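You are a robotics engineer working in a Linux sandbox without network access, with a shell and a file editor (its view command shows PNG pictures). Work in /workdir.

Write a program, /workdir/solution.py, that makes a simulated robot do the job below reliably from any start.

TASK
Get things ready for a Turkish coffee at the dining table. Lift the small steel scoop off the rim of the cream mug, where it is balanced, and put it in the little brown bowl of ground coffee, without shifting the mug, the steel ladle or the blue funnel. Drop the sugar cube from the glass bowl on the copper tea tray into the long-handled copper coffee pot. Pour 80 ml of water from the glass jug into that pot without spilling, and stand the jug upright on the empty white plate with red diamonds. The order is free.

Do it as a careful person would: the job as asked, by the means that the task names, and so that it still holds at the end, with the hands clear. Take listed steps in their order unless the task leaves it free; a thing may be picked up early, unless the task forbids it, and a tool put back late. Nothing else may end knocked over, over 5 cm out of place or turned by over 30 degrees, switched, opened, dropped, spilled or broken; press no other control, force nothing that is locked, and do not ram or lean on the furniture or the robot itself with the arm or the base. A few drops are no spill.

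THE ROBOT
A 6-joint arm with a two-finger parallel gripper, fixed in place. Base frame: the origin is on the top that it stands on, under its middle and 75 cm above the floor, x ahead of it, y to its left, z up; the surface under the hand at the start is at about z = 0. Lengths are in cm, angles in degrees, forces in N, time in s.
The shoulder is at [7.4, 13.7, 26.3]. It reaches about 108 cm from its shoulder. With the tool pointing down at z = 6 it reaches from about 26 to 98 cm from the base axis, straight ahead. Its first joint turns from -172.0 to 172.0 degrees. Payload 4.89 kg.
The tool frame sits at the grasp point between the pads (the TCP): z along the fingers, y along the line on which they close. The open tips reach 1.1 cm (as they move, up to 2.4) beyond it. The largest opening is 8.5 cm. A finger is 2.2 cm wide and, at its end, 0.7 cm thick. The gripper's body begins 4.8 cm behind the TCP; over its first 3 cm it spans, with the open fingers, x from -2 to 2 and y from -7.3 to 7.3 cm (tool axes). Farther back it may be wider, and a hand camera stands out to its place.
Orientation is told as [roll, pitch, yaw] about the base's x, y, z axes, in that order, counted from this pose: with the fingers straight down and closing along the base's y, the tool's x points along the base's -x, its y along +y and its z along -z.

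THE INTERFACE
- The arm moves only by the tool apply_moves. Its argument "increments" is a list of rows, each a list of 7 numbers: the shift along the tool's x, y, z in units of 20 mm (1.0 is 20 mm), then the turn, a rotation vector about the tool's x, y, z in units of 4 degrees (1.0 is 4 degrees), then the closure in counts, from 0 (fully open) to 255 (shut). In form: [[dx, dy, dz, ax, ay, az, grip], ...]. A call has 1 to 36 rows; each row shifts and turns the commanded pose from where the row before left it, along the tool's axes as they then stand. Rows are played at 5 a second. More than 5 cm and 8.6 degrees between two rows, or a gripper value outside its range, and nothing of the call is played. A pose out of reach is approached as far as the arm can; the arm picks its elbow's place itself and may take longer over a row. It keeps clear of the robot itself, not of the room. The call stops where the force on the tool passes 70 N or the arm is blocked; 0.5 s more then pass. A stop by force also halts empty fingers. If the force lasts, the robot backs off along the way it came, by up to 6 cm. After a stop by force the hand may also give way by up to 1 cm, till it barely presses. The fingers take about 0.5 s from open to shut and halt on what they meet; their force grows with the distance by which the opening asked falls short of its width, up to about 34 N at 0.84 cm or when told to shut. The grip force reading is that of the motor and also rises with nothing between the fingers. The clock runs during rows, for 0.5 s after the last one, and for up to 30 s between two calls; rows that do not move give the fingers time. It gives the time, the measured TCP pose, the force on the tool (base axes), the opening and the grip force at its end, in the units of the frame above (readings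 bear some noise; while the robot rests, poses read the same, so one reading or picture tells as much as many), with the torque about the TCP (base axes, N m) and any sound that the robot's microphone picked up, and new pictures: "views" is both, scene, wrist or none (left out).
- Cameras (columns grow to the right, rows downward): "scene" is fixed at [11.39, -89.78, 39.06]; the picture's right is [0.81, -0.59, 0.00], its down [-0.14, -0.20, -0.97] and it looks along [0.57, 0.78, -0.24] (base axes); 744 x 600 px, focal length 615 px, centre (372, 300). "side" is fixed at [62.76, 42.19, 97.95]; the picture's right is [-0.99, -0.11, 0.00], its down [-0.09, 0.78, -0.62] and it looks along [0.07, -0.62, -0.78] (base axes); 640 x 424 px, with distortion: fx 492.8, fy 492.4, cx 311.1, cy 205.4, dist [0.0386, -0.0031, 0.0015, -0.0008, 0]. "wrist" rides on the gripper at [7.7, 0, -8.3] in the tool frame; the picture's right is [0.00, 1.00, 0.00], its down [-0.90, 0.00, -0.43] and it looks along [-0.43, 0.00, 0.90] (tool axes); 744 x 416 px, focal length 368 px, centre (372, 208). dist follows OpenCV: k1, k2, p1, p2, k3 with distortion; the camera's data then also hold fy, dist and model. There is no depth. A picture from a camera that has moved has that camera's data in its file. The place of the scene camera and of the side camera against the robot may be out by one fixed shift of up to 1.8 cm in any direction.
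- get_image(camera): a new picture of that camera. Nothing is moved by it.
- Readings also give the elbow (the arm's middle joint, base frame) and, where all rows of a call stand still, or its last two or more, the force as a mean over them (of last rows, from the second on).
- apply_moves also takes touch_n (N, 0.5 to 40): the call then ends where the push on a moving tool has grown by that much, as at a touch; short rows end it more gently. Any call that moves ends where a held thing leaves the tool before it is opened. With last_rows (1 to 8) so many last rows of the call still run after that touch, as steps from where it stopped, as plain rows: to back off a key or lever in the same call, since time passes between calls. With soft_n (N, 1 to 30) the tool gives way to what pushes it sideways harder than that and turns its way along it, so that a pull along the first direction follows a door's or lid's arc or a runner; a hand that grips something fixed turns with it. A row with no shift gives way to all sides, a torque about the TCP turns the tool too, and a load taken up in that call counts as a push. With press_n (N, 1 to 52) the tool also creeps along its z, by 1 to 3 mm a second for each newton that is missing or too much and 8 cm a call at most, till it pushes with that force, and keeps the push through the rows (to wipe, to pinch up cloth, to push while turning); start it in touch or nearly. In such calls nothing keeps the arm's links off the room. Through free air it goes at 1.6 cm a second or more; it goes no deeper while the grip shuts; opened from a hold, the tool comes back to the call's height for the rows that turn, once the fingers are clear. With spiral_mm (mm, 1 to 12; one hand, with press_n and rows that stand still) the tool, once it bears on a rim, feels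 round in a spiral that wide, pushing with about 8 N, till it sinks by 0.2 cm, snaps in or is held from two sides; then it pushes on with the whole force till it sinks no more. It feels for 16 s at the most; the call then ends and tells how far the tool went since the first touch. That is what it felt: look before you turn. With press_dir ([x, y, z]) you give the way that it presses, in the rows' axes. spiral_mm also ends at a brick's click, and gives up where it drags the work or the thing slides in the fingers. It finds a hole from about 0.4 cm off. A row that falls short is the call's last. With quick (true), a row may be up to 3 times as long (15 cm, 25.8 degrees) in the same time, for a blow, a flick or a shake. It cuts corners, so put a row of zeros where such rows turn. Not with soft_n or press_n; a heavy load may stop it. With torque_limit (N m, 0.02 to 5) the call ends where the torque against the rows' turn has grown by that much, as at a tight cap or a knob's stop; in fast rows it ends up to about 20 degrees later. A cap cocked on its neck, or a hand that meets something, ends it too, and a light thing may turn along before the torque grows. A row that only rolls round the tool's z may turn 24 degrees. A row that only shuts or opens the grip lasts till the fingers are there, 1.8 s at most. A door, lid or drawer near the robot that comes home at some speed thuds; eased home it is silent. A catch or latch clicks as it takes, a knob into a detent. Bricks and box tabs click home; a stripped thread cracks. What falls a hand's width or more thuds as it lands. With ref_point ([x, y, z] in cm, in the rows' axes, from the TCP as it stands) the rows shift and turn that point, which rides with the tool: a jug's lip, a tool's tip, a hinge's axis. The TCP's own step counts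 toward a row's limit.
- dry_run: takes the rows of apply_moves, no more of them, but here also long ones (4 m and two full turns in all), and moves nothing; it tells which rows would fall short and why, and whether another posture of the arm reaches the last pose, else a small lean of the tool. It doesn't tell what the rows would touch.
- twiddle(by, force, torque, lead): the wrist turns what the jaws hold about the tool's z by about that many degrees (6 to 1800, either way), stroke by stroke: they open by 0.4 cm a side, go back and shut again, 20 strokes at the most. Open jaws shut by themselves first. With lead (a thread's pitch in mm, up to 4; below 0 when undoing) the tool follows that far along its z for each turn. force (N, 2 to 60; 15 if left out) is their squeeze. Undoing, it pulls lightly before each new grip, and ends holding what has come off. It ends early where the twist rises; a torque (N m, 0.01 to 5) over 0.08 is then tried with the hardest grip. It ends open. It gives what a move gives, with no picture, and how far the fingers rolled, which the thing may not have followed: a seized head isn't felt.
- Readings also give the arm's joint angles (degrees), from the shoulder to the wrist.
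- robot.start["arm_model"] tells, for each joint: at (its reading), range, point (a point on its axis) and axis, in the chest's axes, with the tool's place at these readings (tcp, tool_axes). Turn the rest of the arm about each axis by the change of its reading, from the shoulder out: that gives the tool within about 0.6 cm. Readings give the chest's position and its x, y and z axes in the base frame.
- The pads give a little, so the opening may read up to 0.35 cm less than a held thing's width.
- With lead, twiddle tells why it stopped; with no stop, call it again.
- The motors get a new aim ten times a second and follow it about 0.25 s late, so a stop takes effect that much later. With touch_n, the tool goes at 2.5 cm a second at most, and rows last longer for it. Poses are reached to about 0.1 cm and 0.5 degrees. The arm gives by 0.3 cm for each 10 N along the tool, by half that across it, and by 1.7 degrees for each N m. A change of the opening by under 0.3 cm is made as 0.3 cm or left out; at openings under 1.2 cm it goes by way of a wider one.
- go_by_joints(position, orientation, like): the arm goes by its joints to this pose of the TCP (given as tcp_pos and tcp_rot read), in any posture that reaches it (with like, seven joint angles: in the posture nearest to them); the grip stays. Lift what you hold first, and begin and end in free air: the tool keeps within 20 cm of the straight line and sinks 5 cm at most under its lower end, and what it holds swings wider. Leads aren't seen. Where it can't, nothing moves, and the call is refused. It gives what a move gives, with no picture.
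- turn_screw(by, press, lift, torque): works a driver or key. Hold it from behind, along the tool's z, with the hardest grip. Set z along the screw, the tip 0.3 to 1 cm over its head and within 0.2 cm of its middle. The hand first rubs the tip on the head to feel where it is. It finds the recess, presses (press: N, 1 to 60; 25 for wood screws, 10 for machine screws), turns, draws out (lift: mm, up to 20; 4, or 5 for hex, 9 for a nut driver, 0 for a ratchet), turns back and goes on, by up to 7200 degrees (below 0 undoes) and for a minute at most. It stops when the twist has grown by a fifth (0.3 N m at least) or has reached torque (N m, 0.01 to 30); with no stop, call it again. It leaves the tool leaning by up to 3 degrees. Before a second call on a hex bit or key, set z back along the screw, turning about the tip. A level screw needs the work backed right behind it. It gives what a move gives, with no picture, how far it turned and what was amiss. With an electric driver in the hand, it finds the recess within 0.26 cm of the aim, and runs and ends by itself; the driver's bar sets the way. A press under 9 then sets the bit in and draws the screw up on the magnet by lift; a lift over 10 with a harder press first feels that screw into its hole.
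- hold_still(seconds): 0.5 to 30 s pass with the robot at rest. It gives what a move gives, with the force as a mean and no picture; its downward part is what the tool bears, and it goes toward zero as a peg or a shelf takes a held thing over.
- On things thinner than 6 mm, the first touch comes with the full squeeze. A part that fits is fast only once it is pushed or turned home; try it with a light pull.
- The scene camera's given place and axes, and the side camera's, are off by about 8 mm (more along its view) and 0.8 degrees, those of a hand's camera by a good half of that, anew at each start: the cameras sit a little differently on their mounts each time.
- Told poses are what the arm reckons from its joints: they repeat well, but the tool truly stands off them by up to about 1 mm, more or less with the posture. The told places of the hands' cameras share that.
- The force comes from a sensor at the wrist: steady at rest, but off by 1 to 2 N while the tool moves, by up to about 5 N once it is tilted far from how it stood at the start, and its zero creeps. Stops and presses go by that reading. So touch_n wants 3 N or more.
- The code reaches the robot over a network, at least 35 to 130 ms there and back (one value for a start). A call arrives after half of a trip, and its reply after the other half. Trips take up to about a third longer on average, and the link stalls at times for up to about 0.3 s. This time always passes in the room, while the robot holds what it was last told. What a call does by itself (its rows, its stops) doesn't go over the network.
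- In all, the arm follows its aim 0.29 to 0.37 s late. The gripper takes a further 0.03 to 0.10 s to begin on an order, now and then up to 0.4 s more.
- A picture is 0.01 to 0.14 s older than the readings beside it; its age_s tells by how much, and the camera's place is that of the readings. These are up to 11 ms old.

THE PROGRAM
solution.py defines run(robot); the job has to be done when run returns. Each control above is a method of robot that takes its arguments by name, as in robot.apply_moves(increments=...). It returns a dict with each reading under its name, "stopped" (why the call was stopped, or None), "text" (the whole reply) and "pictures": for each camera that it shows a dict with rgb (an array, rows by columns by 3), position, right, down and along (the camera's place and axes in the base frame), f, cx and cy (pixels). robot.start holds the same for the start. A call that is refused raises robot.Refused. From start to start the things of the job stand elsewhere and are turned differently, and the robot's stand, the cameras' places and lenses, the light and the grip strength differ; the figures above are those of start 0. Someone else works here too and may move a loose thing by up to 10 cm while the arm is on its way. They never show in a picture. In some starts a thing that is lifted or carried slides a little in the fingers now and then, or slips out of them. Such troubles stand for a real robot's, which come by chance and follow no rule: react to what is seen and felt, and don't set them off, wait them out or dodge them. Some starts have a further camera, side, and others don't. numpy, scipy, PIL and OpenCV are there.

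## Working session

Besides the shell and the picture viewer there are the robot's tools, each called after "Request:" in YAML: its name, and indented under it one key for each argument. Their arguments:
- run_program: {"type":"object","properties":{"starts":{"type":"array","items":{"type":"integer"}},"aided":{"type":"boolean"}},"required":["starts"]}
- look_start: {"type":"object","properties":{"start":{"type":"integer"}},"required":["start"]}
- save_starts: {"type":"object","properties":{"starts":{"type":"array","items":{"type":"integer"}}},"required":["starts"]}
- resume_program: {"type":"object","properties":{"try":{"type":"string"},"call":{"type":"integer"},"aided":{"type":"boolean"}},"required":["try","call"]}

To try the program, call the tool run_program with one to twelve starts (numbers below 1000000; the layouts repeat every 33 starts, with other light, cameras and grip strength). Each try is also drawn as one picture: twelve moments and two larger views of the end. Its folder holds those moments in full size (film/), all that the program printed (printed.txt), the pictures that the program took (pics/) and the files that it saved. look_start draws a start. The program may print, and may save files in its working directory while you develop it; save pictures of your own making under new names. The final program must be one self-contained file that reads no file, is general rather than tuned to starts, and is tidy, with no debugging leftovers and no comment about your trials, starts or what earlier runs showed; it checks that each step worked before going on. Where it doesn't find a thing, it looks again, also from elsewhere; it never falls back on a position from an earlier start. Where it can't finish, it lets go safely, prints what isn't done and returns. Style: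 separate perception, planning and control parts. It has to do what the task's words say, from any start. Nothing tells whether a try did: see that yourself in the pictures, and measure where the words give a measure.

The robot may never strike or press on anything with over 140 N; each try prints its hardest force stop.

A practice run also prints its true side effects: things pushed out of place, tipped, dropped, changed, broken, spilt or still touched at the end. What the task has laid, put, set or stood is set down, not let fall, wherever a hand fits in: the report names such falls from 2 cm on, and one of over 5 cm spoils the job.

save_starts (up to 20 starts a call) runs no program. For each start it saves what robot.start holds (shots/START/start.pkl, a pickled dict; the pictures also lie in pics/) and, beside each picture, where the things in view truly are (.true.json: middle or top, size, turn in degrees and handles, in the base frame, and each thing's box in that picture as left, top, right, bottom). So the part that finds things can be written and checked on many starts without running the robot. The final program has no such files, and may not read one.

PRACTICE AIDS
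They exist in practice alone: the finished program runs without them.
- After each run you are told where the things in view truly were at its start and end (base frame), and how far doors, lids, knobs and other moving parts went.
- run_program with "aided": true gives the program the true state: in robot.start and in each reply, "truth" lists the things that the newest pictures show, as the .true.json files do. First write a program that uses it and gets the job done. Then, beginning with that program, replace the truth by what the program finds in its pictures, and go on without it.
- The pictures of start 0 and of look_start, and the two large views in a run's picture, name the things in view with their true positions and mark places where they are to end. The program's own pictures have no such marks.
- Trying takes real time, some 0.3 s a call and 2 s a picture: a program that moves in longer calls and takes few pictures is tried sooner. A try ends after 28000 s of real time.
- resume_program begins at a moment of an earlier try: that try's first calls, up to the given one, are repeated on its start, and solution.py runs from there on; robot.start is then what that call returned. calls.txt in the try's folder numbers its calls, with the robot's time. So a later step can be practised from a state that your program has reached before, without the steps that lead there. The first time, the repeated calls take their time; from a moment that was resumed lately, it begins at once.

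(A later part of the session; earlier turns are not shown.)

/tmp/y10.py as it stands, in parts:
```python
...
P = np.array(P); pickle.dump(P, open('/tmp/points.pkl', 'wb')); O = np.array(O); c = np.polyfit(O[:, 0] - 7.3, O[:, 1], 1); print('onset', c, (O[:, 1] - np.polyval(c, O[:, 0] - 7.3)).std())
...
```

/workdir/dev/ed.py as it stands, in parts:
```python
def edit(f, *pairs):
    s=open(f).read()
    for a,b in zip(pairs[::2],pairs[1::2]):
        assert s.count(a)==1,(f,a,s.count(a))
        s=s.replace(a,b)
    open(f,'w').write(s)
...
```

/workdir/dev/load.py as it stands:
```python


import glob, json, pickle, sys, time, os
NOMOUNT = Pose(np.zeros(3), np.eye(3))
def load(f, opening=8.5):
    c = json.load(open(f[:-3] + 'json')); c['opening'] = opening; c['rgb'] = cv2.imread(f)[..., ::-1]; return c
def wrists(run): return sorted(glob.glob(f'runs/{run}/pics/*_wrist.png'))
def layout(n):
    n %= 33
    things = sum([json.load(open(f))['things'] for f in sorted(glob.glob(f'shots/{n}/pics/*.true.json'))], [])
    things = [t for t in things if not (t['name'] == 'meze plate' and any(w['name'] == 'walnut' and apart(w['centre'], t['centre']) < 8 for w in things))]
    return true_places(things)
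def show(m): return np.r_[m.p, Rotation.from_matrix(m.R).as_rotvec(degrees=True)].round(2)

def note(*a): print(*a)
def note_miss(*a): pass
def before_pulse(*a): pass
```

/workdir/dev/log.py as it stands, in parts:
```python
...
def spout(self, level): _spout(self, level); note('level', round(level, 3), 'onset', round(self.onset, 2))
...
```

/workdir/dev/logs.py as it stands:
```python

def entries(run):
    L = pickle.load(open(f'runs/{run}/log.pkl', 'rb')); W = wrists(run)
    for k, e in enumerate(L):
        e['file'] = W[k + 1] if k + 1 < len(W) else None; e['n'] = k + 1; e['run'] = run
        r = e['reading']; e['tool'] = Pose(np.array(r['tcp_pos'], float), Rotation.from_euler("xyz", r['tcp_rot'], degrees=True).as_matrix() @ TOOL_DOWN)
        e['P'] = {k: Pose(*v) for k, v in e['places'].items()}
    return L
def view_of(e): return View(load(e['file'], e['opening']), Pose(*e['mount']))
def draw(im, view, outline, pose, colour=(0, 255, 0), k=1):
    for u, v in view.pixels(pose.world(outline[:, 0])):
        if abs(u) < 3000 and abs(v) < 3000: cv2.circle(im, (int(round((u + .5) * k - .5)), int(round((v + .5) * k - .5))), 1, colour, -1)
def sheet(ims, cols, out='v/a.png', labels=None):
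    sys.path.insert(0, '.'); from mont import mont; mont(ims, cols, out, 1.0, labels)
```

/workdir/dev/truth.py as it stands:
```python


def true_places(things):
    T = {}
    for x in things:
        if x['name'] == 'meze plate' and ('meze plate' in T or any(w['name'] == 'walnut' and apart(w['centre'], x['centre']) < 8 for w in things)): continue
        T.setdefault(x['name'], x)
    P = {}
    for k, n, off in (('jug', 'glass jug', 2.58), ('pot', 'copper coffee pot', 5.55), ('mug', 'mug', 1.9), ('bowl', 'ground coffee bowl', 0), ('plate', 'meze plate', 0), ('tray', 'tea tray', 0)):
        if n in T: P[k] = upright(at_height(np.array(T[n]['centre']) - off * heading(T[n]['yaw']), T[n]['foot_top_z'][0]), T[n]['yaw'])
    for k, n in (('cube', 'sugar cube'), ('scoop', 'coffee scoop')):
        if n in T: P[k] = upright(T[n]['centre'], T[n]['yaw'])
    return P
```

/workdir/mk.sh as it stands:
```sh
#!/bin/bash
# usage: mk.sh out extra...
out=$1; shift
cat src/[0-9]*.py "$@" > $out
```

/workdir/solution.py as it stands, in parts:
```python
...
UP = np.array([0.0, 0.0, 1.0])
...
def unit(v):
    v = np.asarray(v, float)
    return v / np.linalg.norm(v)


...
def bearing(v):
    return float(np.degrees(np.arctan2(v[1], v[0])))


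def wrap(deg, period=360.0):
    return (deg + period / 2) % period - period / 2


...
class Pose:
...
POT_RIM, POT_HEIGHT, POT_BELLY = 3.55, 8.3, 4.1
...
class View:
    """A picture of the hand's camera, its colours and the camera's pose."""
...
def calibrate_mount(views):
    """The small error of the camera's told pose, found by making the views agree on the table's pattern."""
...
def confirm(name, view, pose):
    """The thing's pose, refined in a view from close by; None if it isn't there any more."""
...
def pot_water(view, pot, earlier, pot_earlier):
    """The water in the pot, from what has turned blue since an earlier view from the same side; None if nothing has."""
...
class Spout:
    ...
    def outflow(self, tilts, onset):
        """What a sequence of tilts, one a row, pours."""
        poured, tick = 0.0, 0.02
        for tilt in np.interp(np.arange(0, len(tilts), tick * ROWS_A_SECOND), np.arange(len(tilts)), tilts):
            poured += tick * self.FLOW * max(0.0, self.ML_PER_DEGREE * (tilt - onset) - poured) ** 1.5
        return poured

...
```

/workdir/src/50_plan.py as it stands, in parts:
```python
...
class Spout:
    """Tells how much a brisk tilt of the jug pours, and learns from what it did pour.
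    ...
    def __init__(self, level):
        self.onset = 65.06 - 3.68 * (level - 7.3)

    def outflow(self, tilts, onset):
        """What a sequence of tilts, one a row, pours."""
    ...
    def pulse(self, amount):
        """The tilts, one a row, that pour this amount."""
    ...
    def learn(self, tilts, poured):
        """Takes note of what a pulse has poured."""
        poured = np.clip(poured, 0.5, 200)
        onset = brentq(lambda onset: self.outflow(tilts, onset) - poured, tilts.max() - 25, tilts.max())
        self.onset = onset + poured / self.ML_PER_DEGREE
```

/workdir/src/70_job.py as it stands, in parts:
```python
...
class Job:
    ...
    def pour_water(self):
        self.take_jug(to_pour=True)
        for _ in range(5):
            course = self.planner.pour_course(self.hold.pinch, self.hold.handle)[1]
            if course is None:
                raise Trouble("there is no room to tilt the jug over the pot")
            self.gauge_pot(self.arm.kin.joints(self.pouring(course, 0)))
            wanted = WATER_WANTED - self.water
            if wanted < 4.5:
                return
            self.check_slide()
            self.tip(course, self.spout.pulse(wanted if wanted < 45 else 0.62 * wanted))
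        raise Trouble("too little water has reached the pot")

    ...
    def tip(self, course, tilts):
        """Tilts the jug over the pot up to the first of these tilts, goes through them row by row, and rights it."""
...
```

View /workdir/v/a.png

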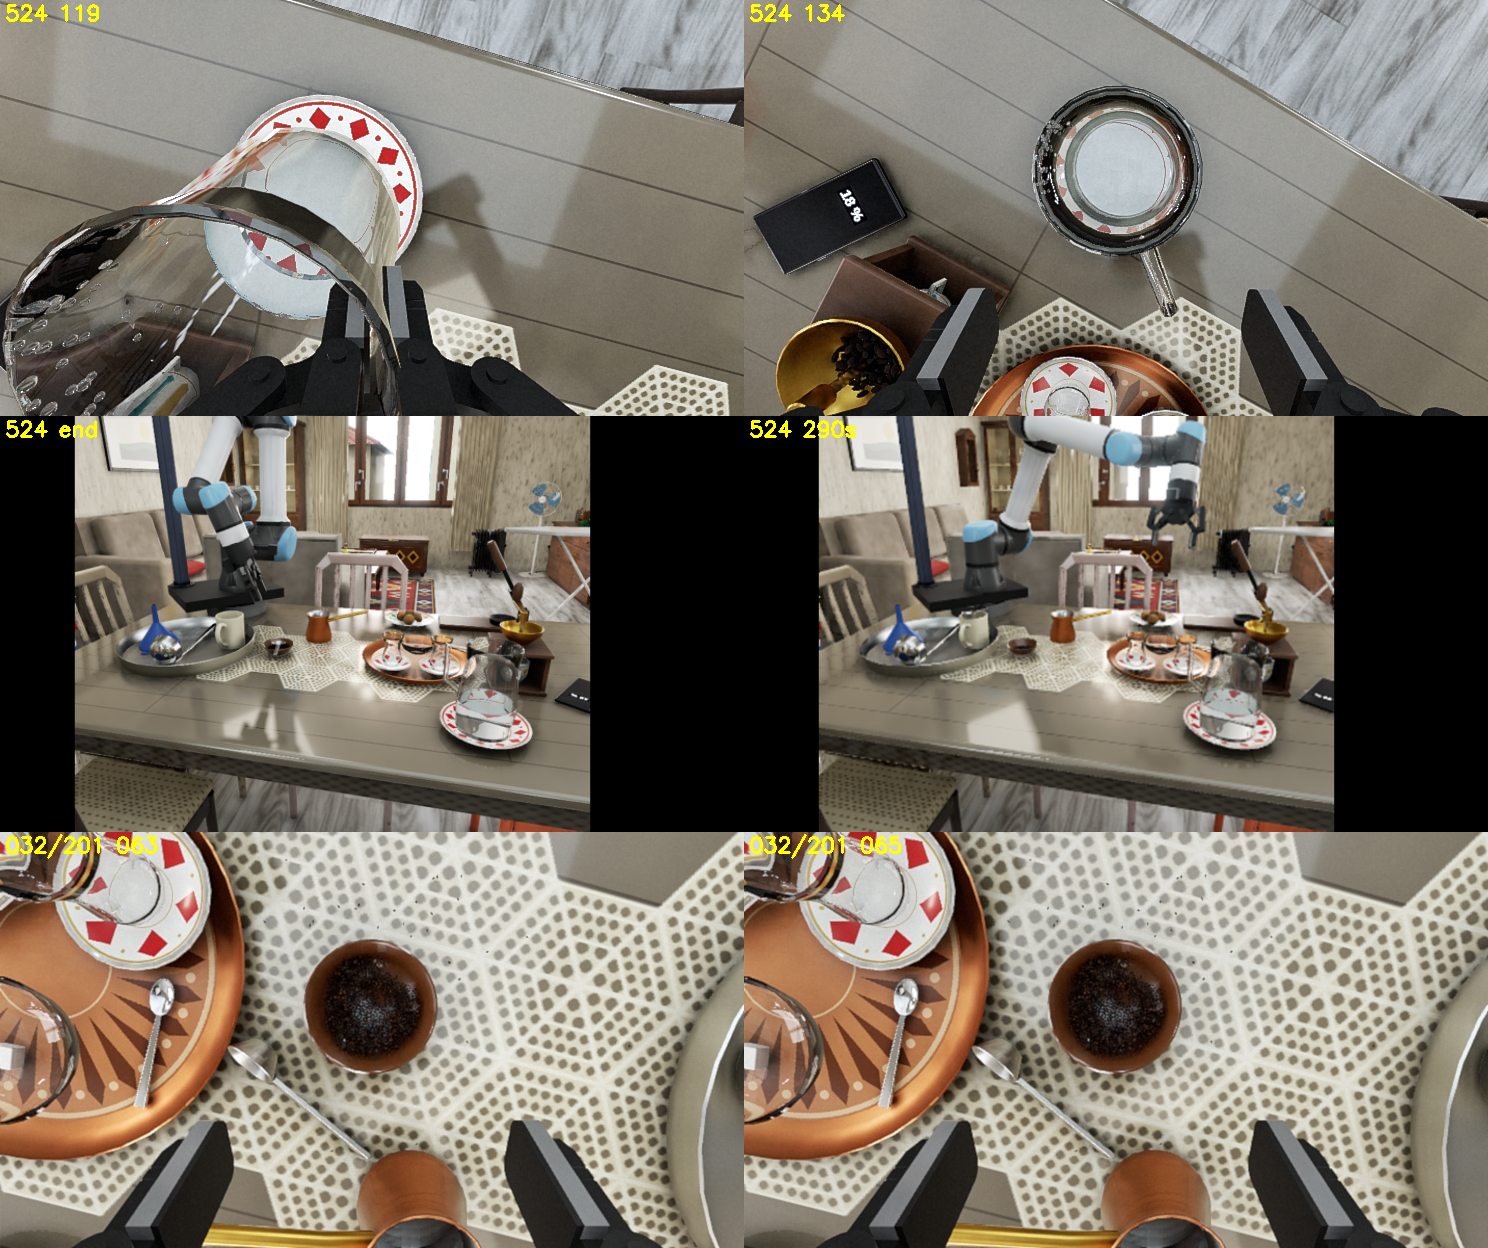

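```bash
cd /workdir && python3 - <<'E'
import sys; sys.path.insert(0,'dev'); from ed import *
edit('src/50_plan.py',
"""        self.onset = 65.06 - 3.68 * (level - 7.3)
""","""        self.onset = 65.06 - 3.68 * (level - 7.3)
        self.pulses = 0
""",
'''"""Takes note of what a pulse has poured."""''', '''"""Takes note of what a pulse has poured. Pulses scatter, so the onset is the mean of what they all tell."""''',
"""        self.onset = onset + poured / self.ML_PER_DEGREE
""","""        self.pulses += 1
        self.onset += (onset - self.onset) / self.pulses + poured / self.ML_PER_DEGREE
""")
E
./mk.sh solution.py && awk 'length>120' solution.py | wc -l && diff dev/final_v3.py solution.py; python3 - <<'E'
from solution import *
for seq in ([52,16],[40,34],[47,28],[57,17],[0,0,20,30]):
    s=Spout(7.3); w=0
    for g in seq:
        a=80-w; t=s.pulse(a if a<45 else .62*a); s.learn(t,g); w+=g
    print(seq, round(s.pulse(80-w).max(),2), round(t.max(),2))
E
```

```text
0
1040a1041
>         self.pulses = 0
1060c1061
<         """Takes note of what a pulse has poured."""
---
>         """Takes note of what a pulse has poured. Pulses scatter, so the onset is the mean of what they all tell."""
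1063c1064,1065
<         self.onset = onset + poured / self.ML_PER_DEGREE
---
>         self.pulses += 1
>         self.onset += (onset - self.onset) / self.pulses + poured / self.ML_PER_DEGREE
[52, 16] 72.14 71.08
[40, 34] 71.66 71.41
[47, 28] 71.0 71.1
[57, 17] 70.7 71.18
[0, 0, 20, 30] 78.69 77.46
```

Request:
run_program:
  starts: [507,204,504,430]

```text
start 507: the program ran to its end; ended at 315 s after 137 calls; force stops 0; side effects: none; picture: runs/034_start507/film.png
truly, at the start (base frame, cm): ladle middle [111.0, -27.0, 4.8], turned 90.0 degrees; funnel middle [122.0, -26.0, 6.7], turned 90.0 degrees; mug middle [101.0, -27.8, 5.2], turned -90.0 degrees; coffee scoop middle [101.0, -24.3, 9.9], turned 90.0 degrees; ground coffee bowl middle [81.3, -25.4, 1.5], turned 98.0 degrees; sugar cube middle [46.1, -39.4, 1.5], turned 4.0 degrees; copper coffee pot middle [71.5, -43.0, 5.3], turned 180.0 degrees; glass jug middle [81.3, 1.6, 8.5], turned 94.0 degrees; meze plate middle [52.3, -4.9, 1.3], turned 91.0 degrees
truly, at the end (base frame, cm): ladle middle [111.0, -27.0, 4.8], turned 90.0 degrees; funnel middle [122.0, -26.0, 6.7], turned 90.0 degrees; mug middle [101.0, -27.8, 5.2], turned -90.0 degrees; coffee scoop middle [79.4, -22.5, 2.5], turned 117.0 degrees; ground coffee bowl middle [81.3, -25.4, 1.5], turned 98.0 degrees; sugar cube middle [76.5, -43.2, 1.0], turned 3.0 degrees; copper coffee pot middle [71.5, -43.0, 5.3], turned 180.0 degrees; glass jug middle [53.8, -7.0, 9.5], turned -54.0 degrees; meze plate middle [52.3, -4.9, 1.3], turned 91.0 degrees; tea glass middle [53.0, -26.0, 5.6], turned 0.0 degrees; tea saucer middle [53.0, -26.0, 1.5], turned 0.0 degrees; tea spoon middle [55.5, -36.1, 0.6],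 turned 90.0 degrees; round baking tray middle [112.0, -27.0, 1.8], turned 0.0 degrees; tea tray middle [47.0, -32.0, 1.0], turned 0.0 degrees; sugar bowl middle [47.0, -38.7, 2.0], turned 0.0 degrees; tea glass middle [41.0, -26.0, 5.6], turned 0.0 degrees
truly, parts that move: coffee mill crank turns from 0 (shut) to 360 (open) degrees: -0 at the start, -0 to -0 on the way, -0 at the end
All done, with 77 ml in the pot.

start 204: the program ran to its end; ended at 290 s after 132 calls; force stops 0; side effects: none; picture: runs/034_start204/film.png
truly, at the start (base frame, cm): ladle middle [111.0, -27.0, 4.8], turned 90.0 degrees; funnel middle [122.0, -26.0, 6.7], turned 90.0 degrees; mug middle [101.0, -27.8, 5.2], turned -90.0 degrees; coffee scoop middle [101.0, -24.3, 9.9], turned 90.0 degrees; ground coffee bowl middle [79.6, -28.8, 1.5], turned -98.0 degrees; sugar cube middle [46.1, -39.4, 1.5], turned 4.0 degrees; copper coffee pot middle [71.5, -43.0, 5.3], turned 180.0 degrees; glass jug middle [78.5, 0.0, 8.5], turned -54.0 degrees; meze plate middle [57.0, -0.9, 1.3], turned -72.0 degrees
truly, at the end (base frame, cm): ladle middle [111.0, -27.0, 4.8], turned 90.0 degrees; funnel middle [122.0, -26.0, 6.7], turned 90.0 degrees; mug middle [101.0, -27.8, 5.2], turned -90.0 degrees; coffee scoop middle [77.7, -26.0, 2.5], turned 115.0 degrees; ground coffee bowl middle [79.6, -28.8, 1.5], turned -99.0 degrees; sugar cube middle [76.3, -43.4, 1.0], turned 0.0 degrees; copper coffee pot middle [71.5, -43.0, 5.3], turned -180.0 degrees; glass jug middle [58.3, -3.1, 9.5], turned -54.0 degrees; meze plate middle [57.0, -0.9, 1.3], turned -72.0 degrees; tea glass middle [53.0, -26.0, 5.6], turned 0.0 degrees; tea saucer middle [53.0, -26.0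, 1.5], turned 0.0 degrees; tea spoon middle [55.5, -36.1, 0.6], turned 90.0 degrees; tea tray middle [47.0, -32.0, 1.0], turned 0.0 degrees; sugar bowl middle [46.9, -38.7, 2.0], turned 0.0 degrees; tea glass middle [41.0, -26.0, 5.6], turned 0.0 degrees; round baking tray middle [112.0, -27.0, 1.8], turned 0.0 degrees
truly, parts that move: coffee mill crank turns from 0 (shut) to 360 (open) degrees: -0 at the start, -0 to -0 on the way, -0 at the end
All done, with 77 ml in the pot.

start 504: the program ran to its end; ended at 330 s after 141 calls; force stops 0; side effects: none; picture: runs/034_start504/film.png
truly, at the start (base frame, cm): ladle middle [111.0, -27.0, 4.8], turned 90.0 degrees; funnel middle [122.0, -26.0, 6.7], turned 90.0 degrees; mug middle [101.0, -27.8, 5.2], turned -90.0 degrees; coffee scoop middle [101.0, -24.3, 9.9], turned 90.0 degrees; ground coffee bowl middle [85.8, -15.5, 1.5], turned 25.0 degrees; sugar cube middle [46.1, -39.4, 1.5], turned 4.0 degrees; copper coffee pot middle [71.5, -43.0, 5.3], turned 180.0 degrees; glass jug middle [69.8, -23.0, 8.5], turned -79.0 degrees; meze plate middle [64.7, 5.6, 1.3], turned 176.0 degrees
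truly, at the end (base frame, cm): ladle middle [111.0, -27.0, 4.8], turned 90.0 degrees; funnel middle [122.0, -26.0, 6.7], turned 90.0 degrees; mug middle [101.0, -27.8, 5.2], turned -90.0 degrees; coffee scoop middle [83.9, -12.7, 2.5], turned 115.0 degrees; ground coffee bowl middle [85.8, -15.5, 1.5], turned 25.0 degrees; sugar cube middle [76.7, -42.9, 1.0], turned -1.0 degrees; copper coffee pot middle [71.5, -43.0, 5.3], turned 180.0 degrees; glass jug middle [66.3, 4.0, 9.5], turned -54.0 degrees; meze plate middle [64.7, 5.6, 1.3], turned 176.0 degrees; tea glass middle [53.0, -26.0, 5.6], turned 0.0 degrees; tea saucer middle [53.0, -26.0, 1.5], turned 0.0 degrees; round baking tray middle [112.0, -27.0, 1.8], turned 0.0 degrees; tea spoon middle [55.5, -36.1, 0.6], turned 90.0 degrees; tea tray middle [47.0, -32.0, 1.0], turned 0.0 degrees
truly, parts that move: coffee mill crank turns from 0 (shut) to 360 (open) degrees: -0 at the start, -0 to -0 on the way, -0 at the end
All done, with 88 ml in the pot.

start 430: the program ran to its end; ended at 387 s after 170 calls; force stops 0; side effects: none; picture: runs/034_start430/film.png
truly, at the start (base frame, cm): ladle middle [111.0, -27.0, 4.8], turned 90.0 degrees; funnel middle [122.0, -26.0, 6.7], turned 90.0 degrees; mug middle [101.0, -27.8, 5.2], turned -90.0 degrees; coffee scoop middle [101.0, -24.3, 9.9], turned 90.0 degrees; ground coffee bowl middle [77.5, -26.6, 1.5], turned -158.0 degrees; sugar cube middle [46.1, -39.4, 1.5], turned 4.0 degrees; copper coffee pot middle [71.5, -43.0, 5.3], turned 180.0 degrees; glass jug middle [78.8, -10.0, 8.5], turned 17.0 degrees; meze plate middle [39.9, 2.8, 1.3], turned -110.0 degrees; tea glass middle [53.0, -26.0, 5.6], turned 0.0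 degrees; tea glass middle [41.0, -26.0, 5.6], turned 0.0 degrees; coffee mill crank middle [23.5, -31.0, 19.3], turned to -0.0 degrees (shut 0.0, open 360.0); tea saucer middle [53.0, -26.0, 1.5], turned 0.0 degrees; tea saucer middle [41.0, -26.0, 1.5], turned 0.0 degrees; tea tray middle [47.0, -32.0, 1.0], turned 0.0 degrees; hand coffee mill middle [23.5, -25.0, 8.5], turned 180.0 degrees
truly, at the end (base frame, cm): ladle middle [111.0, -27.0, 4.8], turned 90.0 degrees; funnel middle [122.0, -26.0, 6.7], turned 90.0 degrees; mug middle [101.0, -27.8, 5.2], turned -90.0 degrees; coffee scoop middle [75.7, -23.7, 2.5], turned 117.0 degrees; ground coffee bowl middle [77.5, -26.6, 1.5], turned -158.0 degrees; sugar cube middle [77.4, -42.6, 1.0], turned 3.0 degrees; copper coffee pot middle [71.5, -43.0, 5.3], turned -180.0 degrees; glass jug middle [41.4, 1.0, 9.5], turned -55.0 degrees; meze plate middle [39.9, 2.8, 1.3], turned -111.0 degrees; tea glass middle [53.0, -26.0, 5.6], turned 0.0 degrees; tea saucer middle [53.0, -26.0, 1.5], turned 0.0 degrees; tea spoon middle [55.5, -36.1, 0.6], turned 90.0 degrees; tea tray middle [47.0, -32.0, 1.0], turned 0.0 degrees; sugar bowl middle [46.9, -38.7, 2.0], turned -1.0 degrees; tea glass middle [41.0, -26.0, 5.6], turned 0.0 degrees; tea saucer middle [41.0, -26.0, 1.5], turned 0.0 degrees
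truly, parts that move: coffee mill crank turns from 0 (shut) to 360 (open) degrees: -0 at the start, -0 to -0 on the way, -0 at the end
Trouble: the jug has slid too far in the fingers to pour from it
All done, with 84 ml in the pot.
```

```bash
cd /workdir && cp solution.py dev/final_v4.py && cat > /tmp/g.py <<'E'

from multiprocessing import Pool
def gauge_run(run):
    n = int(run.split('start')[1]); T = layout(n); W = wrists(run)
    cache = f'/tmp/mount_{run}.pkl'
    if os.path.exists(cache): mount = Pose(*pickle.load(open(cache, 'rb')))
    else:
        mount = calibrate_mount([View(load(f), NOMOUNT) for f in W[1:9]]); pickle.dump((mount.p, mount.R), open(cache, 'wb'))
    pot = T['pot']; out = []
    for k, f in enumerate(W):
        c = json.load(open(f[:-3] + 'json')); d = np.array(c['position']) - (pot.p + POT_HEIGHT * UP)
        slant = np.degrees(np.arctan2(np.hypot(*d[:2]), d[2]))
        if k > 16 and 35 < slant < 39 and np.linalg.norm(d) < 42: out.append((f, slant, np.linalg.norm(d), bearing(d)))
    if out: out = [o for o in out if abs(wrap(o[3] - out[0][3])) < 5]
    res = []; first = None
    for f, *_ in out:
        v = View(load(f, 0.5), mount); p = confirm('pot', v, pot) or pot
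        if first is None: first = v, p; res.append((f, None)); continue
        w = pot_water(v, p, *first); res.append((f, w))
    return run, mount.p, mount.R, res
if __name__ == '__main__':
    runs = [os.path.basename(d) for r in sys.argv[1:] for d in sorted(glob.glob(f'runs/{r}_start*'))]
    with Pool(os.cpu_count()) as P: R = P.map(gauge_run, runs)
    for run, _, _, res in R:
        W = wrists(run); ups = []
        for f, w in res[1:]:
            c = json.load(open(W[W.index(f) - 1][:-3] + 'json')); ups.append(np.array([c[k][2] for k in ('right', 'down', 'along')]))
        print(run, [(f[-13:-10], w and round(w)) for f, w in res], [round(float(np.degrees(np.arccos(min(1, unit(u) @ unit(ups[0]))))), 2) for u in ups])
E
./mk.sh /tmp/yg.py dev/truth.py dev/load.py dev/logs.py /tmp/g.py && OMP_NUM_THREADS=1 python3 /tmp/yg.py 034; python3 - <<'E'
from solution import *
s=Spout(7.3)
for a in (3,5,7,9,12,16,20,25,30,35,49.6):
    t=s.pulse(a); print(a, len(t), round(t.max()-s.onset,2), [round(s.outflow(t,s.onset+d),1) for d in (-1,-.5,.5,1)])
E
```

```text
034_start204 [('053', None), ('062', 38), ('071', 76)] [0.0, 2.28]
034_start430 [('054', None), ('063', 43), ('072', 73), ('109', 74), ('117', 84)] [0.0, 0.8, 56.34, 1.74]
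034_start504 [('056', None), ('065', 56), ('074', 73), ('083', 88)] [0.0, 0.71, 1.12]
034_start507 [('057', None), ('066', 45), ('075', 77)] [0.0, 1.52]
3 9 2.2 [np.float64(7.1), np.float64(4.9), np.float64(1.6), np.float64(0.7)]
5 9 2.74 [np.float64(10.0), np.float64(7.3), np.float64(3.1), np.float64(1.7)]
7 9 3.17 [np.float64(12.7), np.float64(9.7), np.float64(4.7), np.float64(2.9)]
9 9 3.55 [np.float64(15.3), np.float64(12.0), np.float64(6.4), np.float64(4.3)]
12 9 4.06 [np.float64(19.1), np.float64(15.4), np.float64(9.0), np.float64(6.4)]
16 10 3.62 [np.float64(24.7), np.float64(20.2), np.float64(12.2), np.float64(8.9)]
20 10 4.1 [np.float64(29.5), np.float64(24.5), np.float64(15.8), np.float64(12.1)]
25 11 3.92 [np.float64(36.2), np.float64(30.4), np.float64(20.0), np.float64(15.4)]
30 11 4.39 [np.float64(41.8), np.float64(35.7), np.float64(24.6), np.float64(19.6)]
35 12 4.26 [np.float64(48.3), np.float64(41.5), np.float64(28.9), np.float64(23.1)]
49.6 14 4.51 [np.float64(65.9), np.float64(57.6), np.float64(41.9), np.float64(34.6)]
```

```bash
cd /workdir && python3 - <<'E'
import sys; sys.path.insert(0,'dev'); from ed import *
edit('src/70_job.py',
"""            if wanted < 4.5:
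""","""            if wanted < 5:
""",
"""            self.tip(course, self.spout.pulse(wanted if wanted < 45 else 0.62 * wanted))
""","""            share = 1.0 if 15 < wanted < 45 else 0.62      # large pours scatter, and small ones tend to run over
            self.tip(course, self.spout.pulse(share * wanted))
""")
E
./mk.sh solution.py && awk 'length>120' solution.py | wc -l && diff dev/final_v4.py solution.py; python3 -c "
from solution import *
s=Spout(7.3); print(s.pulse(3.1).round(2), s.onset)"; cp solution.py dev/final_v5.py; python3 -c "
print([(n,n%33) for n in (600,603,604,609,611,613,615,617,619,621,623,626)])"
```

```text
0
1475c1475
<             if wanted < 4.5:
---
>             if wanted < 5:
1478c1478,1479
<             self.tip(course, self.spout.pulse(wanted if wanted < 45 else 0.62 * wanted))
---
>             share = 1.0 if 15 < wanted < 45 else 0.62      # large pours scatter, and small ones tend to run over
>             self.tip(course, self.spout.pulse(share * wanted))
[56.29 57.79 61.29 65.29 67.29 64.79 60.29 55.79 53.29] 65.06
[(600, 6), (603, 9), (604, 10), (609, 15), (611, 17), (613, 19), (615, 21), (617, 23), (619, 25), (621, 27), (623, 29), (626, 32)]
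```

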